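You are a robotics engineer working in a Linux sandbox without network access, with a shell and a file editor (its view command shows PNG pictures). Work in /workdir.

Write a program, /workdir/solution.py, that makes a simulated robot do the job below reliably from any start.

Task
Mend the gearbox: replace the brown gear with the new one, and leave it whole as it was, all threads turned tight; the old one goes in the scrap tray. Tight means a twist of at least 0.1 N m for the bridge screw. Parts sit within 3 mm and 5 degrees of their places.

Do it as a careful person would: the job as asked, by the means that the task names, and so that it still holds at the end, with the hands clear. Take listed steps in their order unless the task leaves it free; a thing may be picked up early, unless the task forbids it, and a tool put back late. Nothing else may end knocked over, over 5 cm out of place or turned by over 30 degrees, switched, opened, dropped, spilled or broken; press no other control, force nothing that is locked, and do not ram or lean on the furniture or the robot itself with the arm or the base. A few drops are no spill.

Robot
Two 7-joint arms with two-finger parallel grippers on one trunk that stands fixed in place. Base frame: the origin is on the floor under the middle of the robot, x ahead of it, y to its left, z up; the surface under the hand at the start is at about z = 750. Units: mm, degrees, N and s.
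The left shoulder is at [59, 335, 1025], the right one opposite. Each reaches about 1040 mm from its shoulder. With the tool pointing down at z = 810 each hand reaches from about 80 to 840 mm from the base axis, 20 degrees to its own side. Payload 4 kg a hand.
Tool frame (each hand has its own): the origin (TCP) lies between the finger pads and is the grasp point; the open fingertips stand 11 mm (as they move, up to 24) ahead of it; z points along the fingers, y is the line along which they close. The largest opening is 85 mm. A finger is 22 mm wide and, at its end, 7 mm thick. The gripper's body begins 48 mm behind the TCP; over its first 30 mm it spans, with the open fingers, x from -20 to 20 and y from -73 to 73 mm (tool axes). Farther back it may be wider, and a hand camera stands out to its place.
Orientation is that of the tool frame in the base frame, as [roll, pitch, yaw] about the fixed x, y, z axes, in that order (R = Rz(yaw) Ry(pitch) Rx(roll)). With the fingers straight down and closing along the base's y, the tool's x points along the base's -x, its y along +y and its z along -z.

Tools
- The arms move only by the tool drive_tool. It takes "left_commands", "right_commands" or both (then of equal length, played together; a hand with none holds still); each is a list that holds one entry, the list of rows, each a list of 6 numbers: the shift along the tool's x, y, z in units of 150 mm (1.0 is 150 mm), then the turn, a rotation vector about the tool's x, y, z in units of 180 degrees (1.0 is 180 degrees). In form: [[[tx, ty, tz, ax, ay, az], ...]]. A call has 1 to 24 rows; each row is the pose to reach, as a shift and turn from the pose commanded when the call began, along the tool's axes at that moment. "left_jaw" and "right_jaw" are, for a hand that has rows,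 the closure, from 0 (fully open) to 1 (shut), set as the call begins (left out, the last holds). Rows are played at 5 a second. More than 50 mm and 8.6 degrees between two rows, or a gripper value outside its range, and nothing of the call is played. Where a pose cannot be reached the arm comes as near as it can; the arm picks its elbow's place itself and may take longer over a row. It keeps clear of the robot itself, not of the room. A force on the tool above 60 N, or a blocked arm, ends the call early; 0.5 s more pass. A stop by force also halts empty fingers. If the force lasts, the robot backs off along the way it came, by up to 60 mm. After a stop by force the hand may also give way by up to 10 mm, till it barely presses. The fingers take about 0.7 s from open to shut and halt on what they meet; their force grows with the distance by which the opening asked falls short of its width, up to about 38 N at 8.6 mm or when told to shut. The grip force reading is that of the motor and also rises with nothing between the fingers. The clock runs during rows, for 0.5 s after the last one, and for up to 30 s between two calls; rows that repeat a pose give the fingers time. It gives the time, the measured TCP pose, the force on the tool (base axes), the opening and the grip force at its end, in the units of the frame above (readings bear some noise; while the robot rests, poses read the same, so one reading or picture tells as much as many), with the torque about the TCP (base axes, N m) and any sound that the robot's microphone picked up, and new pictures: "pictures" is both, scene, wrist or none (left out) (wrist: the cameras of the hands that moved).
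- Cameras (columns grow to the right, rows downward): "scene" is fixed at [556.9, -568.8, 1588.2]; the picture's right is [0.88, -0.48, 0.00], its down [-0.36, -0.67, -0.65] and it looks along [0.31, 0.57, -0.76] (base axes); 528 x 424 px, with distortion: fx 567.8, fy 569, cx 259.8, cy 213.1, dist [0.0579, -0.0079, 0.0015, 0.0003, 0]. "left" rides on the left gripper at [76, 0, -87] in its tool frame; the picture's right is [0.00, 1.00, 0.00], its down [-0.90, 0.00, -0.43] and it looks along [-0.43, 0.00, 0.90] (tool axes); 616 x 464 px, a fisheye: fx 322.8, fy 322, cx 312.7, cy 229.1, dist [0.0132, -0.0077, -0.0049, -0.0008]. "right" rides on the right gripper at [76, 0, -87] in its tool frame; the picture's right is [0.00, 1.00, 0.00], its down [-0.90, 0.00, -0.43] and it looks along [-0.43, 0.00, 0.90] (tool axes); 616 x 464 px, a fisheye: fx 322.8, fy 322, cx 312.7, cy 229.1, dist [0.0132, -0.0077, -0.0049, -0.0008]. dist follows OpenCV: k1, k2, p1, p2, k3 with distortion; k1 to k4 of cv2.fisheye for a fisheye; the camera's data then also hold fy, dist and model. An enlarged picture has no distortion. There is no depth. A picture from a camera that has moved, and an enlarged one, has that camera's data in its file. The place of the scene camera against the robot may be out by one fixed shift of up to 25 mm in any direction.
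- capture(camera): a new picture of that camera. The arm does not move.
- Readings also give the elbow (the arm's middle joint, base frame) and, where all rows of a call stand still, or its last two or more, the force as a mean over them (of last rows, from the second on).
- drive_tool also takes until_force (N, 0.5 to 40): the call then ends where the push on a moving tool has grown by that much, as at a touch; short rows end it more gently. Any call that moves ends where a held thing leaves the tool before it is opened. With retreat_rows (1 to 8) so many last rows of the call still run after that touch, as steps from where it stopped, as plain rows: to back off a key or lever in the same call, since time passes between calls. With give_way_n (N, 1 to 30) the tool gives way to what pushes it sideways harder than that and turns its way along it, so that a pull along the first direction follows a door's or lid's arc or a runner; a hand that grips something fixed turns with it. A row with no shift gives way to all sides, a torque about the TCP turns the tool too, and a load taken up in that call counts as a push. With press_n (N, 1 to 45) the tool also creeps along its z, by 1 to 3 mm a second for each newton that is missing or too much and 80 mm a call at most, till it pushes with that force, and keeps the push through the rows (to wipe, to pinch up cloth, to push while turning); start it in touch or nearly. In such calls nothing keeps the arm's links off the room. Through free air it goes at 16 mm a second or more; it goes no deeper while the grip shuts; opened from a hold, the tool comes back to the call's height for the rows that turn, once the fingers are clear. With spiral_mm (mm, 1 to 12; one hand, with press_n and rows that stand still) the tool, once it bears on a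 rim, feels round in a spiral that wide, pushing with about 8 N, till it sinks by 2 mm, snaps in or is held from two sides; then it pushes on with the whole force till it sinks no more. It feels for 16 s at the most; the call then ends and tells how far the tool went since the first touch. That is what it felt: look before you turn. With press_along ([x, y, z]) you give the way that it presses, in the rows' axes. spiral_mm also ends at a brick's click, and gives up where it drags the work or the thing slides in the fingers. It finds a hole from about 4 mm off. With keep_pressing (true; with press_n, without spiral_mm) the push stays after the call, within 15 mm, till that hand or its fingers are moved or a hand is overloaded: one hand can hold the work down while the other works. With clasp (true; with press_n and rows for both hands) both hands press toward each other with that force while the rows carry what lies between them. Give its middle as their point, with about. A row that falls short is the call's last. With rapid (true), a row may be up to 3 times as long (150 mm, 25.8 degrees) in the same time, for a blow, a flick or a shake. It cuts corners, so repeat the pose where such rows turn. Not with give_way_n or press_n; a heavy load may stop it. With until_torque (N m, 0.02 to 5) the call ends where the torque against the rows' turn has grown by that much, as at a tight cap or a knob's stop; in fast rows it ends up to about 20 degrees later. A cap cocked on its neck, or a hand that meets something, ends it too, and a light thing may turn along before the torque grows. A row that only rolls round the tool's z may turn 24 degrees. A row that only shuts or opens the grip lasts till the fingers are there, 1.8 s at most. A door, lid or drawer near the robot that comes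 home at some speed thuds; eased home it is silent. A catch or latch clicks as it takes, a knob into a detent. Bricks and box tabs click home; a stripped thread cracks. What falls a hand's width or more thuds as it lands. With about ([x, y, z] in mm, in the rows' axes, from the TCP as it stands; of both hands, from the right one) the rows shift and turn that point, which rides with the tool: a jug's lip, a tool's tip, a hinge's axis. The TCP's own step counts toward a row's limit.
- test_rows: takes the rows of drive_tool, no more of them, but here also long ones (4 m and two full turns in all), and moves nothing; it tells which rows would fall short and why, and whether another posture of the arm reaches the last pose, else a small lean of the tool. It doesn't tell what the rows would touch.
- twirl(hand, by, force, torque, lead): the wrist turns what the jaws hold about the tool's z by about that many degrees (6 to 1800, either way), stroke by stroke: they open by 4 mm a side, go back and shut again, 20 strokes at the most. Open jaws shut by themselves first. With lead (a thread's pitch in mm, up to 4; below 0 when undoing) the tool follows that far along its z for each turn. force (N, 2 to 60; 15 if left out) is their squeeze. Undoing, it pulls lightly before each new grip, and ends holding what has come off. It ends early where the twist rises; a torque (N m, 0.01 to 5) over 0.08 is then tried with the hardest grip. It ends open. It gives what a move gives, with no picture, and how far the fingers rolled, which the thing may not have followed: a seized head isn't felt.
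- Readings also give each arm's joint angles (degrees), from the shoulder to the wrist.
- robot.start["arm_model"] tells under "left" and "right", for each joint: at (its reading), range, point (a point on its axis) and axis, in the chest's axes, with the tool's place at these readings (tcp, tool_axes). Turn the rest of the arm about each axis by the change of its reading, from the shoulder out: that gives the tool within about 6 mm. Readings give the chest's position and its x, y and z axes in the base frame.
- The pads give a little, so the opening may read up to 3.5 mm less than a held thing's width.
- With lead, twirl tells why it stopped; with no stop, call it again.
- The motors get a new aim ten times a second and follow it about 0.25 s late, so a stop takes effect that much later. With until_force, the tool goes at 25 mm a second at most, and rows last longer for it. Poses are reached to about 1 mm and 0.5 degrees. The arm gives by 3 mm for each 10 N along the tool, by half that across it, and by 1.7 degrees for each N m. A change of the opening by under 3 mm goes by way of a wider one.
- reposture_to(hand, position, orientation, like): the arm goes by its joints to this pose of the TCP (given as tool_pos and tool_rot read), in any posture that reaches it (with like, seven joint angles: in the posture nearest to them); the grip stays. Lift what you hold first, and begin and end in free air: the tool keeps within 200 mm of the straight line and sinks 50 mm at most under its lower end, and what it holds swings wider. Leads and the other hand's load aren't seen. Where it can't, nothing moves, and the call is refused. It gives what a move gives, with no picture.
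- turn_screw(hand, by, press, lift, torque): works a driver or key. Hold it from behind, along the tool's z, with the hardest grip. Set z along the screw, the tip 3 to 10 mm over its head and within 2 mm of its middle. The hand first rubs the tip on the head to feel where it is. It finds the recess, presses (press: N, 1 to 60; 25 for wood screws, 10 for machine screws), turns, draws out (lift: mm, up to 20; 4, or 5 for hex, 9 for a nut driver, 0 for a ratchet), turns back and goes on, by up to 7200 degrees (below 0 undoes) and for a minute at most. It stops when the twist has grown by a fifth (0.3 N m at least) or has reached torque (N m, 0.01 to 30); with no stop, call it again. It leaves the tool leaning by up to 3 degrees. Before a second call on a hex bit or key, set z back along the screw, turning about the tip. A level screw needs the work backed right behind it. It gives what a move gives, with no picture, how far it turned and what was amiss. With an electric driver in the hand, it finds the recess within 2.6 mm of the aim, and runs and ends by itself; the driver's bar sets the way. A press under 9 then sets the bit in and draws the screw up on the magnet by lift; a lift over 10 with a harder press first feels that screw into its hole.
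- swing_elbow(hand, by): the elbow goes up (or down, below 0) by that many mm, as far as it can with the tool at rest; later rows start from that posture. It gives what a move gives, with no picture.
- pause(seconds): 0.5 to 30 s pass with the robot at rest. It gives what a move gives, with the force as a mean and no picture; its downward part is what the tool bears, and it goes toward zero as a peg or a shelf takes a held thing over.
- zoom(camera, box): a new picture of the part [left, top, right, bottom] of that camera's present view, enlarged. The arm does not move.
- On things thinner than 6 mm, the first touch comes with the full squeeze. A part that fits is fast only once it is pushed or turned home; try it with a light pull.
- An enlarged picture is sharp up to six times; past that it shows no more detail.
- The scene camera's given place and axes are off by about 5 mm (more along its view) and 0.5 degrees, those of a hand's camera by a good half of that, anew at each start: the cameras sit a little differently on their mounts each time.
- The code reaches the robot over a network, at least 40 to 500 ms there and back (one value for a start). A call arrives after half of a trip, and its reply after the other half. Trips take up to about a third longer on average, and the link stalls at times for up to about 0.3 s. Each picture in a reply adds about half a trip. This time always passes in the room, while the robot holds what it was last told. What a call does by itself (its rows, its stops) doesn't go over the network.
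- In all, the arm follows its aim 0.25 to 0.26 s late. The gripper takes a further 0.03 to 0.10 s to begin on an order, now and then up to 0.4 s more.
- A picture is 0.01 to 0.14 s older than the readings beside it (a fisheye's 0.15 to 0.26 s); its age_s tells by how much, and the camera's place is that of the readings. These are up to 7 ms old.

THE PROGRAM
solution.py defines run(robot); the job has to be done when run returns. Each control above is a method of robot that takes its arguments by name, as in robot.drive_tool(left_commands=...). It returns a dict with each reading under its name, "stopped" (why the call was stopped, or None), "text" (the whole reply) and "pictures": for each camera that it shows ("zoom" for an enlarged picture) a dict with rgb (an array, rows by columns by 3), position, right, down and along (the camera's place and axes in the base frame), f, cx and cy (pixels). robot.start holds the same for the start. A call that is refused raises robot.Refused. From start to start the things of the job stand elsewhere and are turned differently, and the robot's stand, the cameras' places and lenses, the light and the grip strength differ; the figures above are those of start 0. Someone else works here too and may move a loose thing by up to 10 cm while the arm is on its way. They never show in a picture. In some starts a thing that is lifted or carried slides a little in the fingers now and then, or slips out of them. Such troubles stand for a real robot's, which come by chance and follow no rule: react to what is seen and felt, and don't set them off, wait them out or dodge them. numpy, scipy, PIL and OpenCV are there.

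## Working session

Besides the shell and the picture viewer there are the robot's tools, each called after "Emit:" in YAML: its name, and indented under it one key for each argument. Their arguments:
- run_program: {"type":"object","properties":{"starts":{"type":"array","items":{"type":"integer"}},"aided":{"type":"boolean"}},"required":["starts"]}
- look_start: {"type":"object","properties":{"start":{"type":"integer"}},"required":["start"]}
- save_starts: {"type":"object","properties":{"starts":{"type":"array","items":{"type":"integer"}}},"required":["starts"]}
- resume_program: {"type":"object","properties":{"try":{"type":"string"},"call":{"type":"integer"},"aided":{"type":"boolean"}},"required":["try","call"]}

Start 0 reads:
time_s: 0.0
left_tool_pos: [482.2, 250.6, 1070.9]
left_tool_rot: [-180.0, 0.0, -180.0]
left_ft_force: [-0.3, -0.1, 1.2]
left_ft_torque: [0.0, -0.05, 0.0]
left_finger_gap: 85.3
left_grip_force: 0.1
left_joint angles: [-6.3, 18.1, -23.6, 81.7, 7.2, 81.7, 162.6]
left_elbow: [188.2, 350.5, 1428.2]
right_tool_pos: [481.1, -252.6, 1042.1]
right_tool_rot: [-180.0, 0.0, 180.0]
right_ft_force: [-0.6, 0.0, -0.6]
right_ft_torque: [-0.04, -0.02, -0.04]
right_finger_gap: 85.3
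right_grip_force: 0.0
right_joint angles: [-26.9, 26.7, -57.5, 85.6, 22.6, 80.1, 148.3]
right_elbow: [220.0, -420.6, 1402.7]
chest position: [0.0, -0.0, 1024.7]
chest axes: [[1.0, -0.0002, 0.0], [0.0002, 1.0, 0.0], [0.0, 0.0, 1.0]]
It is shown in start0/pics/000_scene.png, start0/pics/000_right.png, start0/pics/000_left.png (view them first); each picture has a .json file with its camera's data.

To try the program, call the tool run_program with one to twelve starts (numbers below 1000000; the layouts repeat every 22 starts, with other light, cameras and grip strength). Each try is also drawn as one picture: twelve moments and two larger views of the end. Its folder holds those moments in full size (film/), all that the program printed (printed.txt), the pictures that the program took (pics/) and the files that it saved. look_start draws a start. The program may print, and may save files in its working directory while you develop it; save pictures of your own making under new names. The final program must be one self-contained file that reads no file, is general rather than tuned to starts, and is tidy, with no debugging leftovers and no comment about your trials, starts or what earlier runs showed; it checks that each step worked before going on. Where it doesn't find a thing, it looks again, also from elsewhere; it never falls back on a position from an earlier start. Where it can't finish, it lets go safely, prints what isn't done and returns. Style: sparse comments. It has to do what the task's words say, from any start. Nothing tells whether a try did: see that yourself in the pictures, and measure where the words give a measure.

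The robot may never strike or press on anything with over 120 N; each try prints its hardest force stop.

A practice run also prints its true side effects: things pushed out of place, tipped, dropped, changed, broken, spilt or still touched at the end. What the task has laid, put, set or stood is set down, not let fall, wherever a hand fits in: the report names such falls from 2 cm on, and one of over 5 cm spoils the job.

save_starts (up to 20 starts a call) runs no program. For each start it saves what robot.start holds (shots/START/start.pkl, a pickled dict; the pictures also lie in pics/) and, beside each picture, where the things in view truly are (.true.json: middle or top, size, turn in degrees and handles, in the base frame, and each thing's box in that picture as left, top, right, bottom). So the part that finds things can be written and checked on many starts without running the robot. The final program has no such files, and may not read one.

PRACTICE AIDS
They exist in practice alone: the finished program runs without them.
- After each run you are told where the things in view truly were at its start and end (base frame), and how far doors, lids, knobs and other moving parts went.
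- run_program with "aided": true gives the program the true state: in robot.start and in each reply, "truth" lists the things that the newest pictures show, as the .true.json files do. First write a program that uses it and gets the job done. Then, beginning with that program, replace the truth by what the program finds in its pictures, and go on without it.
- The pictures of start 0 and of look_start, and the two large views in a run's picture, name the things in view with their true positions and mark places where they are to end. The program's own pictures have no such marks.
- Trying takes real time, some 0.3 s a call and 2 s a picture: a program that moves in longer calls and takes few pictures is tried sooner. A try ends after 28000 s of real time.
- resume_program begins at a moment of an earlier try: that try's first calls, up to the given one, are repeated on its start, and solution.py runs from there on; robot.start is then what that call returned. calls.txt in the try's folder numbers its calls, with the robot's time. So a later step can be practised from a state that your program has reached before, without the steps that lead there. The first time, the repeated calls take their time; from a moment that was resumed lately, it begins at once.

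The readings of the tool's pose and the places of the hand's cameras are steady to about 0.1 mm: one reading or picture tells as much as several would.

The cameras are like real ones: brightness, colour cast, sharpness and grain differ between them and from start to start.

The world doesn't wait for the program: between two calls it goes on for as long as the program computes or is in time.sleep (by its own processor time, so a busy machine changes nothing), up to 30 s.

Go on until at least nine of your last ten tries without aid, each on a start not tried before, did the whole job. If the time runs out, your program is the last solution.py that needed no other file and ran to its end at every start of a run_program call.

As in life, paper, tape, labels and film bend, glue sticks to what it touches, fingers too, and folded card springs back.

```bash
cd /workdir; ls -laR . | head -60; cat start0/pics/*.json; nproc; free -g; python3 -c "import cv2, scipy, numpy; print(cv2.__version__, scipy.__version__, numpy.__version__)"; pip list 2>/dev/null
```

```text
.:
total 16
drwxr-xr-x  4 agent agent 4096 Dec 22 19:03 .
drwxr-xr-x 22 root  root  4096 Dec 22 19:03 ..
drwxr-xr-x  2 agent agent 4096 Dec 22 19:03 pics
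drwxr-xr-x  3 agent agent 4096 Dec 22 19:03 start0

./pics:
total 8
drwxr-xr-x 2 agent agent 4096 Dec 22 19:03 .
drwxr-xr-x 4 agent agent 4096 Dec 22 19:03 ..

./start0:
total 12
drwxr-xr-x 3 agent agent 4096 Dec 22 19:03 .
drwxr-xr-x 4 agent agent 4096 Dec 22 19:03 ..
drwxr-xr-x 2 agent agent 4096 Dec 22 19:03 pics

./start0/pics:
total 1032
drwxr-xr-x 2 agent agent   4096 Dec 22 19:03 .
drwxr-xr-x 3 agent agent   4096 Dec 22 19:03 ..
-rw-r--r-- 1 agent agent    271 Jan  1  1970 000_left.json
-rw-r--r-- 1 agent agent 352870 Jan  1  1970 000_left.png
-rw-r--r-- 1 agent agent    270 Jan  1  1970 000_right.json
-rw-r--r-- 1 agent agent 340905 Jan  1  1970 000_right.png
-rw-r--r-- 1 agent agent    275 Jan  1  1970 000_scene.json
-rw-r--r-- 1 agent agent 333400 Jan  1  1970 000_scene.png
{"position": [406.4, 251.8, 1156.8], "right": [0.0002, 1.0, 0.0002], "down": [0.9024, -0.0003, 0.4307], "along": [0.4307, 0.0001, -0.9024], "f": 322.8, "cx": 312.7, "cy": 229.1, "fy": 322.0, "dist": [0.0132, -0.0077, -0.0049, -0.0008], "model": "fisheye", "age_s": 0.187}{"position": [404.2, -252.8, 1128.6], "right": [0.0004, 1.0, 0.0005], "down": [0.9023, -0.0006, 0.431], "along": [0.431, 0.0003, -0.9023], "f": 322.8, "cx": 312.7, "cy": 229.1, "fy": 322.0, "dist": [0.0132, -0.0077, -0.0049, -0.0008], "model": "fisheye", "age_s": 0.229}{"position": [556.9, -568.8, 1588.2], "right": [0.8777, -0.4793, 0.0], "down": [-0.3633, -0.6653, -0.6522], "along": [0.3126, 0.5724, -0.7581], "f": 567.8, "cx": 259.8, "cy": 213.1, "fy": 569.0, "dist": [0.0579, -0.0079, 0.0015, 0.0003, 0], "model": "radial", "age_s": 0.088}2
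               total        used        free      shared  buff/cache   available
Mem:               3           0           3           0           0           3
Swap:              0           0           0
4.12.0 1.16.1 2.3.5
```

View /workdir/start0/pics/000_scene.png

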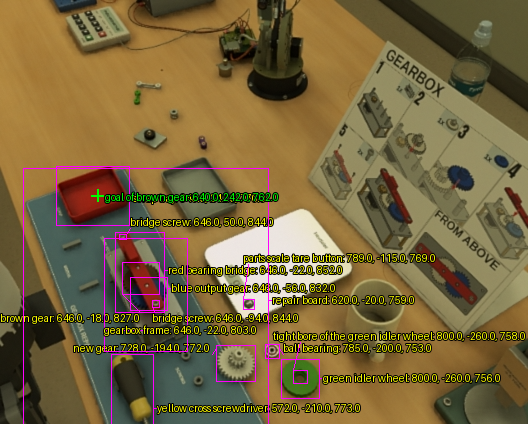

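View /workdir/start0/pics/000_right.png

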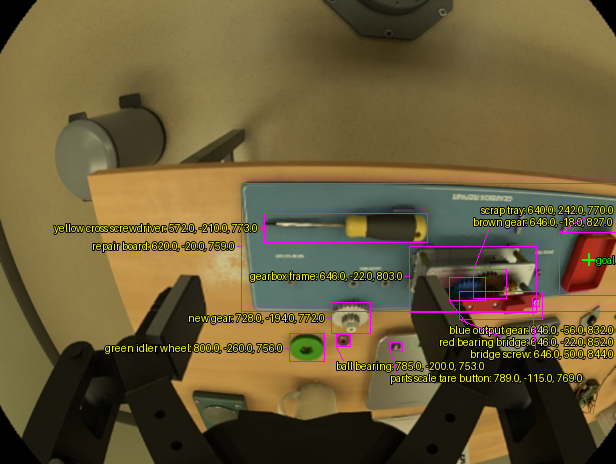

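View /workdir/start0/pics/000_left.png

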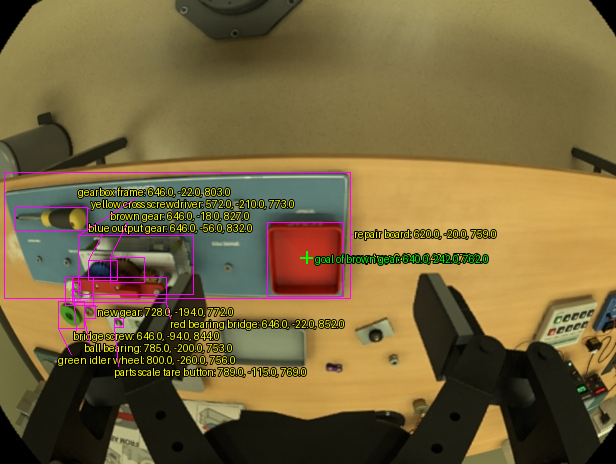

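Emit:
save_starts:
  starts: [0,1,2,3,4,5,6,7,8,9,10,11]

```text
shots/0: start.pkl, pics/000_scene.true.json, pics/000_right.true.json, pics/000_left.true.json
shots/1: start.pkl, pics/000_scene.true.json, pics/000_right.true.json, pics/000_left.true.json
shots/2: start.pkl, pics/000_scene.true.json, pics/000_right.true.json, pics/000_left.true.json
shots/3: start.pkl, pics/000_scene.true.json, pics/000_right.true.json, pics/000_left.true.json
shots/4: start.pkl, pics/000_scene.true.json, pics/000_right.true.json, pics/000_left.true.json
shots/5: start.pkl, pics/000_scene.true.json, pics/000_right.true.json, pics/000_left.true.json
shots/6: start.pkl, pics/000_scene.true.json, pics/000_right.true.json, pics/000_left.true.json
shots/7: start.pkl, pics/000_scene.true.json, pics/000_right.true.json, pics/000_left.true.json
shots/8: start.pkl, pics/000_scene.true.json, pics/000_right.true.json, pics/000_left.true.json
shots/9: start.pkl, pics/000_scene.true.json, pics/000_right.true.json, pics/000_left.true.json
shots/10: start.pkl, pics/000_scene.true.json, pics/000_right.true.json, pics/000_left.true.json
shots/11: start.pkl, pics/000_scene.true.json, pics/000_right.true.json, pics/000_left.true.json
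```

```bash
cd /workdir; ls -R shots/0; cat shots/0/pics/000_scene.true.json; echo; python3 -c "
import pickle
d=pickle.load(open('shots/0/start.pkl','rb'))
for k,v in d.items():
    if k=='pictures':
        for c,p in v.items(): print(c,{a:(b if a!='rgb' else b.shape) for a,b in p.items()})
    else: print(k,repr(v))
"
```

```text
shots/0:
pics
start.pkl

shots/0/pics:
000_left.json
000_left.png
000_left.true.json
000_right.json
000_right.png
000_right.true.json
000_scene.json
000_scene.png
000_scene.true.json
{"time_s": 0.0, "things": [{"name": "new gear", "centre": [728.0, -194.0, 772.0], "size": [59.0, 59.0, 30.0], "yaw": 78.0, "tilt": 14, "foot_top_z": [748.0, 795.0], "box": [216, 345, 255, 381]}, {"name": "blue output gear", "centre": [646.0, -56.0, 832.0], "size": [55.0, 55.0, 20.0], "yaw": 3.0, "tilt": 0, "foot_top_z": [822.0, 842.0], "box": [130, 277, 167, 310]}, {"name": "red bearing bridge", "centre": [646.0, -22.0, 852.0], "size": [162.0, 22.0, 18.0], "yaw": -90.0, "tilt": 0, "foot_top_z": [843.0, 861.0], "box": [115, 232, 164, 312]}, {"name": "bridge screw", "centre": [646.0, 50.0, 844.0], "size": [11.0, 11.0, 17.0], "yaw": -90.0, "tilt": 0, "foot_top_z": [836.0, 853.0], "box": [119, 234, 126, 239]}, {"name": "bridge screw", "centre": [646.0, -94.0, 844.0], "size": [11.0, 11.0, 17.0], "yaw": -90.0, "tilt": 0, "foot_top_z": [836.0, 853.0], "box": [152, 300, 159, 307]}, {"name": "brown gear", "centre": [646.0, -18.0, 827.0], "size": [59.0, 59.0, 30.0], "yaw": 84.0, "tilt": 0, "foot_top_z": [812.0, 842.0], "box": [122, 262, 159, 294]}, {"name": "drive scrap", "top": [640.0, 242.0, 762.0], "size": [94.0, 104.0], "yaw": -90.0}, {"name": "yellow cross screwdriver", "centre": [572.0, -210.0, 773.0], "size": [204.0, 34.0, 31.0], "yaw": -90.0, "tilt": 0, "foot_top_z":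 [758.0, 789.0], "handles": [[572.0, -154.0, 773.0]], "box": [111, 354, 153, 431]}, {"name": "scrap tray", "centre": [640.0, 242.0, 770.0], "size": [100.0, 110.0, 25.0], "yaw": -90.0, "tilt": 0, "foot_top_z": [758.0, 783.0], "box": [56, 166, 129, 225]}, {"name": "gearbox frame", "centre": [646.0, -22.0, 803.0], "size": [172.0, 72.0, 90.0], "yaw": -90.0, "tilt": 0, "foot_top_z": [758.0, 848.0], "box": [104, 238, 187, 351]}, {"name": "repair board", "centre": [620.0, -20.0, 759.0], "size": [640.0, 200.0, 19.0], "yaw": -90.0, "tilt": 0, "foot_top_z": [750.0, 769.0], "box": [23, 168, 268, 433]}, {"name": "ball bearing", "centre": [785.0, -200.0, 753.0], "size": [22.0, 22.0, 7.0], "yaw": -90.0, "tilt": 0, "foot_top_z": [750.0, 757.0], "box": [265, 344, 279, 358]}, {"name": "tight bore of the green idler wheel", "centre": [800.0, -260.0, 758.0], "moves": "slides", "axis": [0.0, 0.0, -1.0], "now": 0.0, "shut_open": [0.0, 5.0], "box": [293, 370, 307, 383]}, {"name": "green idler wheel", "centre": [800.0, -260.0, 756.0], "size": [56.0, 55.0, 12.0], "yaw": -90.0, "tilt": 0, "foot_top_z": [750.0, 762.0], "box": [281, 359, 319, 398]}, {"name": "parts scale tare button", "centre": [789.0, -115.0, 769.0], "handles": [[789.0, -115.0, 771.0]], "moves": "slides", "axis": [0.0, 0.0, -1.0], "now": -0.0, "shut_open": [0.0, 2.0], "box": [243, 299, 254, 309]}]}
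stopped None
text 'time_s: 0.0\nleft_tool_pos: [482.2, 250.6, 1070.9]\nleft_tool_rot: [-180.0, 0.0, -180.0]\nleft_ft_force: [-0.3, -0.1, 1.2]\nleft_ft_torque: [0.0, -0.05, 0.0]\nleft_finger_gap: 85.3\nleft_grip_force: 0.1\nleft_joint angles: [-6.3, 18.1, -23.6, 81.7, 7.2, 81.7, 162.6]\nleft_elbow: [188.2, 350.5, 1428.2]\nright_tool_pos: [481.1, -252.6, 1042.1]\nright_tool_rot: [-180.0, 0.0, 180.0]\nright_ft_force: [-0.6, 0.0, -0.6]\nright_ft_torque: [-0.04, -0.02, -0.04]\nright_finger_gap: 85.3\nright_grip_force: 0.0\nright_joint angles: [-26.9, 26.7, -57.5, 85.6, 22.6, 80.1, 148.3]\nright_elbow: [220.0, -420.6, 1402.7]\nchest position: [0.0, -0.0, 1024.7]\nchest axes: [[1.0, -0.0002, 0.0], [0.0002, 1.0, 0.0], [0.0, 0.0, 1.0]]'
time_s 0.0
left_tool_pos [482.2, 250.6, 1070.9]
left_tool_rot [-180.0, 0.0, -180.0]
left_ft_force [-0.3, -0.1, 1.2]
left_ft_torque [0.0, -0.05, 0.0]
left_finger_gap 85.3
left_grip_force 0.1
left_joint angles [-6.3, 18.1, -23.6, 81.7, 7.2, 81.7, 162.6]
left_elbow [188.2, 350.5, 1428.2]
right_tool_pos [481.1, -252.6, 1042.1]
right_tool_rot [-180.0, 0.0, 180.0]
right_ft_force [-0.6, 0.0, -0.6]
right_ft_torque [-0.04, -0.02, -0.04]
right_finger_gap 85.3
right_grip_force 0.0
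right_joint angles [-26.9, 26.7, -57.5, 85.6, 22.6, 80.1, 148.3]
right_elbow [220.0, -420.6, 1402.7]
chest position [0.0, -0.0, 1024.7]
chest axes [[1.0, -0.0002, 0.0], [0.0002, 1.0, 0.0], [0.0, 0.0, 1.0]]
scene {'position': array([ 556.9, -568.8, 1588.2]), 'right': array([ 0.8777, -0.4793,  0.    ]), 'down': array([-0.3633, -0.6653, -0.6522]), 'along': array([ 0.3126,  0.5724, -0.7581]), 'f': 567.8, 'cx': 259.8, 'cy': 213.1, 'fy': 569.0, 'dist': array([ 0.0579, -0.0079,  0.0015,  0.0003,  0.    ]), 'model': 'radial', 'age_s': 0.088, 'rgb': (424, 528, 3)}
right {'position': array([ 404.2, -252.8, 1128.6]), 'right': array([4.e-04, 1.e+00, 5.e-04]), 'down': array([ 9.023e-01, -6.000e-04,  4.310e-01]), 'along': array([ 4.310e-01,  3.000e-04, -9.023e-01]), 'f': 322.8, 'cx': 312.7, 'cy': 229.1, 'fy': 322.0, 'dist': array([ 0.0132, -0.0077, -0.0049, -0.0008]), 'model': 'fisheye', 'age_s': 0.229, 'rgb': (464, 616, 3)}
left {'position': array([ 406.4,  251.8, 1156.8]), 'right': array([2.e-04, 1.e+00, 2.e-04]), 'down': array([ 9.024e-01, -3.000e-04,  4.307e-01]), 'along': array([ 4.307e-01,  1.000e-04, -9.024e-01]), 'f': 322.8, 'cx': 312.7, 'cy': 229.1, 'fy': 322.0, 'dist': array([ 0.0132, -0.0077, -0.0049, -0.0008]), 'model': 'fisheye', 'age_s': 0.187, 'rgb': (464, 616, 3)}
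arm_model {'left': {'at': [-6.25, 18.15, -23.63, 81.68, 7.25, 81.68, 162.64], 'range': [[-175.0, 175.0], [-126.0, 126.0], [-175.0, 175.0], [2.0, 145.0], [-175.0, 175.0], [-117.0, 117.0], [-175.0, 175.0]], 'point': [[60.0, 330.0, -128.4], [59.4, 335.3, 0.0], [123.9, 348.8, 199.9], [187.2, 349.9, 400.6], [382.3, 282.2, 371.2], [482.2, 250.8, 355.9], [482.2, 250.6, 188.4]], 'axis': [[0.0, 0.0, -1.0], [-0.1089, 0.994, 0.0], [0.3096, 0.0339, 0.9503], [0.2787, 0.9522, -0.1248], [0.9443, -0.2954, -0.1448], [0.2986, 0.9544, 0.0], [-0.0001, 0.0, -1.0]], 'slides': [False, False, False, False, False, False, False], 'tcp': [482.2, 250.6, 46.4], 'tool_axes': [[-1.0, 0.0002, 0.0001], [0.0002, 1.0, 0.0], [-0.0001, 0.0, -1.0]]}, 'right': {'at': [-26.9, 26.68, -57.47, 85.56, 22.59, 80.09, 148.31], 'range': [[-175.0, 175.0], [-126.0, 126.0], [-175.0, 175.0], [2.0, 145.0], [-175.0, 175.0], [-117.0, 117.0], [-175.0, 175.0]], 'point': [[60.0, -330.0, -128.4], [57.6, -334.8, 0.0], [138.9, -383.2, 188.0], [220.4, -420.7, 378.4], [392.5, -307.7, 345.0], [481.2, -252.7, 326.9], [481.2, -252.5, 159.4]], 'axis': [[0.0, 0.0, 1.0], [0.4524, 0.8918, 0.0], [-0.4004, 0.2031, -0.8936], [-0.4286, 0.8204, 0.3785], [-0.8385, -0.5172, 0.1716], [-0.525, 0.8511, 0.0], [-0.0006, -0.0003, 1.0]], 'slides': [False, False, False, False, False, False, False], 'tcp': [481.3, -252.5, 17.4], 'tool_axes': [[-1.0, 0.0004, -0.0006], [0.0004, 1.0, 0.0003], [0.0006, 0.0003, -1.0]]}}
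```

Emit:
save_starts:
  starts: [12,13,14,15,16,17,18,19,20,21]

```text
shots/12: start.pkl, pics/000_scene.true.json, pics/000_right.true.json, pics/000_left.true.json
shots/13: start.pkl, pics/000_scene.true.json, pics/000_right.true.json, pics/000_left.true.json
shots/14: start.pkl, pics/000_scene.true.json, pics/000_right.true.json, pics/000_left.true.json
shots/15: start.pkl, pics/000_scene.true.json, pics/000_right.true.json, pics/000_left.true.json
shots/16: start.pkl, pics/000_scene.true.json, pics/000_right.true.json, pics/000_left.true.json
shots/17: start.pkl, pics/000_scene.true.json, pics/000_right.true.json, pics/000_left.true.json
shots/18: start.pkl, pics/000_scene.true.json, pics/000_right.true.json, pics/000_left.true.json
shots/19: start.pkl, pics/000_scene.true.json, pics/000_right.true.json, pics/000_left.true.json
shots/20: start.pkl, pics/000_scene.true.json, pics/000_right.true.json, pics/000_left.true.json
shots/21: start.pkl, pics/000_scene.true.json, pics/000_right.true.json, pics/000_left.true.json
```

```bash
cd /workdir; mkdir -p v; cat > tools_ls.py <<'E'
import json,glob,pickle,numpy as np,cv2
for s in range(22):
    T={}
    for c in ['scene','left','right']:
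        for t in json.load(open(f'shots/{s}/pics/000_{c}.true.json'))['things']:
            n=t['name']
            if n=='bridge screw': n+=str(t['centre'])
            T[n]=t
    d=pickle.load(open(f'shots/{s}/start.pkl','rb'))
    print('---',s,d['left_tool_pos'],d['right_tool_pos'],d['chest position'],d['pictures']['scene']['position'],d['pictures']['scene']['f'],d['pictures']['left']['f'],d['pictures']['left']['model'],d['pictures']['left']['rgb'].shape)
    for n in sorted(T):
        t=T[n]
        if 'centre' in t and 'size' in t: print('   ',n,t['centre'],t['size'],t['yaw'],t['tilt'],t['foot_top_z'])
E
python3 tools_ls.py | head -150
python3 - <<'E'
import pickle,cv2,numpy as np
ims=[]
for s in range(22):
    d=pickle.load(open(f'/workdir/shots/{s}/start.pkl','rb'))
    im=cv2.resize(d['pictures']['scene']['rgb'][:,:,::-1],(528,424)).copy()
    cv2.putText(im,str(s),(5,25),0,0.9,(255,255,255),2)
    ims.append(im)
ims+= [ims[0]*0]*2
for k in range(2):
    cv2.imwrite(f'/workdir/v/scenes{k}.png',np.vstack([np.hstack(ims[k*12+r*4:k*12+r*4+4]) for r in range(3)]))
E
```

```text
--- 0 [482.2, 250.6, 1070.9] [481.1, -252.6, 1042.1] [0.0, -0.0, 1024.7] [ 556.9 -568.8 1588.2] 567.8 322.8 fisheye (464, 616, 3)
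    ball bearing [785.0, -200.0, 753.0] [22.0, 22.0, 7.0] -90.0 0 [750.0, 757.0]
    blue output gear [646.0, -56.0, 832.0] [55.0, 55.0, 20.0] 3.0 0 [822.0, 842.0]
    bridge screw[646.0, -94.0, 844.0] [646.0, -94.0, 844.0] [11.0, 11.0, 17.0] -90.0 0 [836.0, 853.0]
    bridge screw[646.0, 50.0, 844.0] [646.0, 50.0, 844.0] [11.0, 11.0, 17.0] -90.0 0 [836.0, 853.0]
    brown gear [646.0, -18.0, 827.0] [59.0, 59.0, 30.0] 84.0 0 [812.0, 842.0]
    gearbox frame [646.0, -22.0, 803.0] [172.0, 72.0, 90.0] -90.0 0 [758.0, 848.0]
    green idler wheel [800.0, -260.0, 756.0] [56.0, 55.0, 12.0] -90.0 0 [750.0, 762.0]
    new gear [728.0, -194.0, 772.0] [59.0, 59.0, 30.0] 78.0 14 [748.0, 795.0]
    red bearing bridge [646.0, -22.0, 852.0] [162.0, 22.0, 18.0] -90.0 0 [843.0, 861.0]
    repair board [620.0, -20.0, 759.0] [640.0, 200.0, 19.0] -90.0 0 [750.0, 769.0]
    scrap tray [640.0, 242.0, 770.0] [100.0, 110.0, 25.0] -90.0 0 [758.0, 783.0]
    yellow cross screwdriver [572.0, -210.0, 773.0] [204.0, 34.0, 31.0] -90.0 0 [758.0, 789.0]
--- 1 [437.2, 142.4, 1048.1] [404.8, -218.7, 1091.9] [-0.0, -0.0, 1024.5] [ 492.8 -688.1 1399.3] 567.8 322.8 fisheye (464, 616, 3)
    blue output gear [646.0, -56.0, 832.0] [55.0, 55.0, 20.0] 3.0 0 [822.0, 842.0]
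    bridge screw[646.0, -94.0, 844.0] [646.0, -94.0, 844.0] [11.0, 11.0, 17.0] -90.0 0 [836.0, 853.0]
    bridge screw[646.0, 50.0, 844.0] [646.0, 50.0, 844.0] [11.0, 11.0, 17.0] -90.0 0 [836.0, 853.0]
    brown gear [646.0, -18.0, 827.0] [59.0, 59.0, 30.0] 84.0 0 [812.0, 842.0]
    gearbox frame [646.0, -22.0, 803.0] [172.0, 72.0, 90.0] -90.0 0 [758.0, 848.0]
    new gear [735.0, -248.0, 770.0] [59.0, 59.0, 30.0] 31.0 11 [748.0, 793.0]
    red bearing bridge [646.0, -22.0, 852.0] [162.0, 22.0, 18.0] -90.0 0 [843.0, 861.0]
    repair board [620.0, -20.0, 759.0] [640.0, 200.0, 19.0] -90.0 0 [750.0, 769.0]
    scrap tray [640.0, 242.0, 770.0] [100.0, 110.0, 25.0] -90.0 0 [758.0, 783.0]
    yellow cross screwdriver [572.0, -210.0, 773.0] [204.0, 34.0, 31.0] -90.0 0 [758.0, 789.0]
--- 2 [457.4, 293.4, 1019.0] [524.0, -143.7, 1022.1] [0.0, 0.1, 1024.7] [ 421.7  789.1 1380.5] 536.4 322.8 fisheye (464, 616, 3)
    ball bearing [835.0, -100.0, 753.0] [22.0, 22.0, 7.0] -90.0 0 [750.0, 757.0]
    blue output gear [696.0, 44.0, 832.0] [55.0, 55.0, 20.0] 3.0 0 [822.0, 842.0]
    bridge screw[696.0, 150.0, 844.0] [696.0, 150.0, 844.0] [11.0, 11.0, 17.0] -90.0 0 [836.0, 853.0]
    bridge screw[696.0, 6.0, 844.0] [696.0, 6.0, 844.0] [11.0, 11.0, 17.0] -90.0 0 [836.0, 853.0]
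    brown gear [696.0, 82.0, 827.0] [59.0, 59.0, 30.0] 84.0 0 [812.0, 842.0]
    gearbox frame [696.0, 78.0, 803.0] [172.0, 72.0, 90.0] -90.0 0 [758.0, 848.0]
    green idler wheel [850.0, -160.0, 756.0] [56.0, 55.0, 12.0] -90.0 0 [750.0, 762.0]
    new gear [749.0, -130.0, 773.0] [59.0, 59.0, 30.0] -104.0 0 [758.0, 788.0]
    red bearing bridge [696.0, 78.0, 852.0] [162.0, 22.0, 18.0] -90.0 0 [843.0, 861.0]
    repair board [670.0, 80.0, 759.0] [640.0, 200.0, 19.0] -90.0 0 [750.0, 769.0]
    scrap tray [690.0, 342.0, 770.0] [100.0, 110.0, 25.0] -90.0 0 [758.0, 783.0]
    yellow cross screwdriver [622.0, -110.0, 773.0] [204.0, 34.0, 31.0] -90.0 0 [758.0, 789.0]
--- 3 [440.0, 133.4, 1124.9] [427.1, -170.6, 1112.8] [-0.0, 0.1, 1024.8] [ 437.2  661.8 1396.7] 510.2 322.8 fisheye (464, 616, 3)
    blue output gear [696.0, -56.0, 832.0] [55.0, 55.0, 20.0] 3.0 0 [822.0, 842.0]
    bridge screw[696.0, -94.0, 844.0] [696.0, -94.0, 844.0] [11.0, 11.0, 17.0] -90.0 0 [836.0, 853.0]
    bridge screw[696.0, 50.0, 844.0] [696.0, 50.0, 844.0] [11.0, 11.0, 17.0] -90.0 0 [836.0, 853.0]
    brown gear [696.0, -18.0, 827.0] [59.0, 59.0, 30.0] 84.0 0 [812.0, 842.0]
    gearbox frame [696.0, -22.0, 803.0] [172.0, 72.0, 90.0] -90.0 0 [758.0, 848.0]
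    new gear [768.0, -271.0, 773.0] [59.0, 59.0, 30.0] 95.0 0 [758.0, 788.0]
    red bearing bridge [696.0, -22.0, 852.0] [162.0, 22.0, 18.0] -90.0 0 [843.0, 861.0]
    yellow cross screwdriver [622.0, -210.0, 773.0] [204.0, 34.0, 31.0] -90.0 0 [758.0, 789.0]
--- 4 [448.6, 100.8, 1125.9] [456.0, -296.0, 1043.2] [-0.0, 0.1, 1024.7] [ 160.1  493.8 1349.3] 559.1 322.8 fisheye (464, 616, 3)
    ball bearing [735.0, -250.0, 753.0] [22.0, 22.0, 7.0] -90.0 0 [750.0, 757.0]
    blue output gear [596.0, -106.0, 832.0] [55.0, 55.0, 20.0] 3.0 0 [822.0, 842.0]
    bridge screw[596.0, -144.0, 844.0] [596.0, -144.0, 844.0] [11.0, 11.0, 17.0] -90.0 0 [836.0, 853.0]
    bridge screw[596.0, 0.0, 844.0] [596.0, 0.0, 844.0] [11.0, 11.0, 17.0] -90.0 0 [836.0, 853.0]
    brown gear [596.0, -68.0, 827.0] [59.0, 59.0, 30.0] 84.0 0 [812.0, 842.0]
    gearbox frame [596.0, -72.0, 803.0] [172.0, 72.0, 90.0] -90.0 0 [758.0, 848.0]
    green idler wheel [750.0, -310.0, 756.0] [56.0, 55.0, 12.0] -90.0 0 [750.0, 762.0]
    new gear [663.0, -268.0, 773.0] [59.0, 59.0, 30.0] -57.0 0 [758.0, 788.0]
    red bearing bridge [596.0, -72.0, 852.0] [162.0, 22.0, 18.0] -90.0 0 [843.0, 861.0]
    repair board [570.0, -70.0, 759.0] [640.0, 200.0, 19.0] -90.0 0 [750.0, 769.0]
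    scrap tray [590.0, 192.0, 770.0] [100.0, 110.0, 25.0] -90.0 0 [758.0, 783.0]
    yellow cross screwdriver [522.0, -260.0, 773.0] [204.0, 34.0, 31.0] -90.0 0 [758.0, 789.0]
--- 5 [428.0, 167.9, 1126.3] [419.4, -188.6, 1090.7] [-0.1, 0.0, 1024.8] [ 300.3  793.5 1072. ] 567.8 322.8 fisheye (464, 616, 3)
    blue output gear [696.0, -6.0, 832.0] [55.0, 55.0, 20.0] 3.0 0 [822.0, 842.0]
    bridge screw[696.0, -44.0, 844.0] [696.0, -44.0, 844.0] [11.0, 11.0, 17.0] -90.0 0 [836.0, 853.0]
    bridge screw[696.0, 100.0, 844.0] [696.0, 100.0, 844.0] [11.0, 11.0, 17.0] -90.0 0 [836.0, 853.0]
    brown gear [696.0, 32.0, 827.0] [59.0, 59.0, 30.0] 84.0 0 [812.0, 842.0]
    new gear [742.0, -186.0, 773.0] [59.0, 59.0, 30.0] -4.0 0 [758.0, 788.0]
    red bearing bridge [696.0, 28.0, 852.0] [162.0, 22.0, 18.0] -90.0 0 [843.0, 861.0]
    yellow cross screwdriver [622.0, -160.0, 773.0] [204.0, 34.0, 31.0] -90.0 0 [758.0, 789.0]
--- 6 [441.6, 128.6, 1106.2] [413.8, -200.7, 1090.9] [0.1, -0.1, 1024.7] [ 502.3 -717.6 1349.1] 455.5 322.8 fisheye (464, 616, 3)
    blue output gear [646.0, -56.0, 832.0] [55.0, 55.0, 20.0] 3.0 0 [822.0, 842.0]
    bridge screw[646.0, -94.0, 844.0] [646.0, -94.0, 844.0] [11.0, 11.0, 17.0] -90.0 0 [836.0, 853.0]
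    brown gear [646.0, -18.0, 827.0] [59.0, 59.0, 30.0] 84.0 0 [812.0, 842.0]
    gearbox frame [646.0, -22.0, 803.0] [172.0, 72.0, 90.0] -90.0 0 [758.0, 848.0]
    new gear [711.0, -251.0, 773.0] [59.0, 59.0, 30.0] -68.0 0 [758.0, 788.0]
    red bearing bridge [646.0, -22.0, 852.0] [162.0, 22.0, 18.0] -90.0 0 [843.0, 861.0]
    repair board [620.0, -20.0, 759.0] [640.0, 200.0, 19.0] -90.0 0 [750.0, 769.0]
    scrap tray [640.0, 242.0, 770.0] [100.0, 110.0, 25.0] -90.0 0 [758.0, 783.0]
    yellow cross screwdriver [572.0, -210.0, 773.0] [204.0, 34.0, 31.0] -90.0 0 [758.0, 789.0]
--- 7 [442.4, 125.0, 1059.3] [470.2, -272.4, 1035.8] [-0.2, -0.2, 1024.9] [ 487.4 -462.7 1644.3] 498.7 322.8 fisheye (464, 616, 3)
    blue output gear [696.0, -106.0, 832.0] [55.0, 55.0, 20.0] 3.0 0 [822.0, 842.0]
    bridge screw[696.0, -144.0, 844.0] [696.0, -144.0, 844.0] [11.0, 11.0, 17.0] -90.0 0 [836.0, 853.0]
    bridge screw[696.0, 0.0, 844.0] [696.0, 0.0, 844.0] [11.0, 11.0, 17.0] -90.0 0 [836.0, 853.0]
    brown gear [696.0, -68.0, 827.0] [59.0, 59.0, 30.0] 84.0 0 [812.0, 842.0]
    gearbox frame [696.0, -72.0, 803.0] [172.0, 72.0, 90.0] -90.0 0 [758.0, 848.0]
    new gear [753.0, -301.0, 773.0] [59.0, 59.0, 30.0] 21.0 0 [758.0, 788.0]
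    red bearing bridge [696.0, -72.0, 852.0] [162.0, 22.0, 18.0] -90.0 0 [843.0, 861.0]
    repair board [670.0, -70.0, 759.0] [640.0, 200.0, 19.0] -90.0 0 [750.0, 769.0]
    scrap tray [690.0, 192.0, 770.0] [100.0, 110.0, 25.0] -90.0 0 [758.0, 783.0]
    yellow cross screwdriver [622.0, -260.0, 773.0] [204.0, 34.0, 31.0] -90.0 0 [758.0, 789.0]
--- 8 [403.5, 220.9, 1096.1] [503.1, -205.0, 1034.9] [0.1, 0.1, 1024.8] [ 474.3  577.5 1619.6] 472.7 322.8 fisheye (464, 616, 3)
    ball bearing [785.0, -150.0, 753.0] [22.0, 22.0, 7.0] -90.0 0 [750.0, 757.0]
    blue output gear [646.0, -6.0, 832.0] [55.0, 55.0, 20.0] 3.0 0 [822.0, 842.0]
    bridge screw[646.0, -44.0, 844.0] [646.0, -44.0, 844.0] [11.0, 11.0, 17.0] -90.0 0 [836.0, 853.0]
    bridge screw[646.0, 100.0, 844.0] [646.0, 100.0, 844.0] [11.0, 11.0, 17.0] -90.0 0 [836.0, 853.0]
    brown gear [646.0, 32.0, 827.0] [59.0, 59.0, 30.0] 84.0 0 [812.0, 842.0]
    gearbox frame [646.0, 28.0, 803.0] [172.0, 72.0, 90.0] -90.0 0 [758.0, 848.0]
    green idler wheel [800.0, -210.0, 756.0] [56.0, 55.0, 12.0] -90.0 0 [750.0, 762.0]
    new gear [706.0, -166.0, 773.0] [59.0, 59.0, 30.0] 171.0 0 [758.0, 788.0]
    red bearing bridge [646.0, 28.0, 852.0] [162.0, 22.0, 18.0] -90.0 0 [843.0, 861.0]
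    repair board [620.0, 30.0, 759.0] [640.0, 200.0, 19.0] -90.0 0 [750.0, 769.0]
    scrap tray [640.0, 292.0, 770.0] [100.0, 110.0, 25.0] -90.0 0 [758.0, 783.0]
    yellow cross screwdriver [572.0, -160.0, 773.0] [204.0, 34.0, 31.0] -90.0 0 [758.0, 789.0]
--- 9 [511.4, 362.8, 1019.4] [451.7, -84.0, 1074.4] [-0.1, -0.1, 1024.7] [ 528.1 -569.  1384.7] 567.8 322.8 fisheye (464, 616, 3)
    blue output gear [696.0, 44.0, 832.0] [55.0, 55.0, 20.0] 3.0 0 [822.0, 842.0]
    bridge screw[696.0, 150.0, 844.0] [696.0, 150.0, 844.0] [11.0, 11.0, 17.0] -90.0 0 [836.0, 853.0]
    bridge screw[696.0, 6.0, 844.0] [696.0, 6.0, 844.0] [11.0, 11.0, 17.0] -90.0 0 [836.0, 853.0]
    brown gear [696.0, 82.0, 827.0] [59.0, 59.0, 30.0] 84.0 0 [812.0, 842.0]
    clamp plate [850.0, 460.0, 762.0] [60.0, 40.0, 24.0] -63.0 0 [750.0, 774.0]
    gearbox frame [696.0, 78.0, 803.0] [172.0, 72.0, 90.0] -90.0 0 [758.0, 848.0]
    new gear [791.0, -95.0, 770.0] [59.0, 59.0, 30.0] 6.0 10 [749.0, 790.0]
    red bearing bridge [696.0, 78.0, 852.0] [162.0, 22.0, 18.0] -90.0 0 [843.0, 861.0]
    repair board [670.0, 80.0, 759.0] [640.0, 200.0, 19.0] -90.0 0 [750.0, 769.0]
    scrap tray [690.0, 342.0, 770.0] [100.0, 110.0, 25.0] -90.0 0 [758.0, 783.0]
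    thumb nut [850.0, 460.0, 764.0] [24.0, 23.0, 11.0] -63.0 0 [758.0, 769.0]
    yellow cross screwdriver [622.0, -110.0, 773.0] [204.0, 34.0, 31.0] -90.0 0 [758.0, 789.0]
--- 10 [508.7, 191.1, 1035.7] [491.8, -232.0, 1065.3] [-0.2, -0.0, 1024.8] [ 567.4 -496.3 1553.7] 554.5 322.8 fisheye (464, 616, 3)
    ball bearing [785.0, -150.0, 753.0] [22.0, 22.0, 7.0] -90.0 0 [750.0, 757.0]
    blue output gear [646.0, -6.0, 832.0] [55.0, 55.0, 20.0] 3.0 0 [822.0, 842.0]
    bridge screw[646.0, -44.0, 844.0] [646.0, -44.0, 844.0] [11.0, 11.0, 17.0] -90.0 0 [836.0, 853.0]
    bridge screw[646.0, 100.0, 844.0] [646.0, 100.0, 844.0] [11.0, 11.0, 17.0] -90.0 0 [836.0, 853.0]
    brown gear [646.0, 32.0, 827.0] [59.0, 59.0, 30.0] 84.0 0 [812.0, 842.0]
    gearbox frame [646.0, 28.0, 803.0] [172.0, 72.0, 90.0] -90.0 0 [758.0, 848.0]
    green idler wheel [800.0, -210.0, 756.0] [56.0, 55.0, 12.0] -90.0 0 [750.0, 762.0]
    new gear [747.0, -157.0, 773.0] [59.0, 59.0, 30.0] -3.0 1 [757.0, 788.0]
    parts tray [825.0, 215.0, 760.0] [150.0, 100.0, 20.0] -90.0 0 [750.0, 770.0]
    red bearing bridge [646.0, 28.0, 852.0] [162.0, 22.0, 18.0] -90.0 0 [843.0, 861.0]
    repair board [620.0, 30.0, 759.0] [640.0, 200.0, 19.0] -90.0 0 [750.0, 769.0]
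    scrap tray [640.0, 292.0, 770.0] [100.0, 110.0, 25.0] -90.0 0 [758.0, 783.0]
    yellow cross screwdriver [572.0, -160.0, 773.0] [204.0, 34.0, 31.0] -90.0 0 [758.0, 789.0]
--- 11 [494.0, 226.4, 1065.6] [443.1, -122.6, 1072.4] [0.0, 0.0, 1024.9] [ 614.7 -705.6 1433.2] 441.2 322.8 fisheye (464, 616, 3)
    ball bearing [735.0, -150.0, 753.0] [22.0, 22.0, 7.0] -90.0 0 [750.0, 757.0]
    blue output gear [596.0, -6.0, 832.0] [55.0, 55.0, 20.0] 3.0 0 [822.0, 842.0]
    bridge screw[596.0, -44.0, 844.0] [596.0, -44.0, 844.0] [11.0, 11.0, 17.0] -90.0 0 [836.0, 853.0]
    bridge screw[596.0, 100.0, 844.0] [596.0, 100.0, 844.0] [11.0, 11.0, 17.0] -90.0 0 [836.0, 853.0]
    brown gear [596.0, 32.0, 827.0] [59.0, 59.0, 30.0] 84.0 0 [812.0, 842.0]
    clamp plate [750.0, 410.0, 762.0] [60.0, 40.0, 24.0] -63.0 0 [750.0, 774.0]
    gearbox frame [596.0, 28.0, 803.0] [172.0, 72.0, 90.0] -90.0 0 [758.0, 848.0]
    new gear [694.0, -123.0, 769.0] [59.0, 59.0, 30.0] -54.0 9 [748.0, 791.0]
    parts tray [775.0, 215.0, 760.0] [150.0, 100.0, 20.0] -90.0 0 [750.0, 770.0]
    red bearing bridge [596.0, 28.0, 852.0] [162.0, 22.0, 18.0] -90.0 0 [843.0, 861.0]
    repair board [570.0, 30.0, 759.0] [640.0, 200.0, 19.0] -90.0 0 [750.0, 769.0]
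    scrap tray [590.0, 292.0, 770.0] [100.0, 110.0, 25.0] -90.0 0 [758.0, 783.0]
    thumb nut [750.0, 410.0, 764.0] [24.0, 23.0, 11.0] -63.0 0 [758.0, 769.0]
    yellow cross screwdriver [522.0, -160.0, 773.0] [204.0, 34.0, 31.0] -90.0 0 [758.0, 789.0]
--- 12 [488.5, 238.3, 1051.8] [442.4, -125.2, 1102.4] [0.1, -0.1, 1024.7] [ 385.2  802.4 1192.5] 525.0 322.8 fisheye (464, 616, 3)
    blue output gear [596.0, -6.0, 832.0] [55.0, 55.0, 20.0] 3.0 0 [822.0, 842.0]
    bridge screw[596.0, -44.0, 844.0] [596.0, -44.0, 844.0] [11.0, 11.0, 17.0] -90.0 0 [836.0, 853.0]
    bridge screw[596.0, 100.0, 844.0] [596.0, 100.0, 844.0] [11.0, 11.0, 17.0] -90.0 0 [836.0, 853.0]
    brown gear [596.0, 32.0, 827.0] [59.0, 59.0, 30.0] 84.0 0 [812.0, 842.0]
    clamp plate [750.0, 410.0, 762.0] [60.0, 40.0, 24.0] -63.0 0 [750.0, 774.0]
    gearbox frame [596.0, 28.0, 803.0] [172.0, 72.0, 90.0] -90.0 0 [758.0, 848.0]
```

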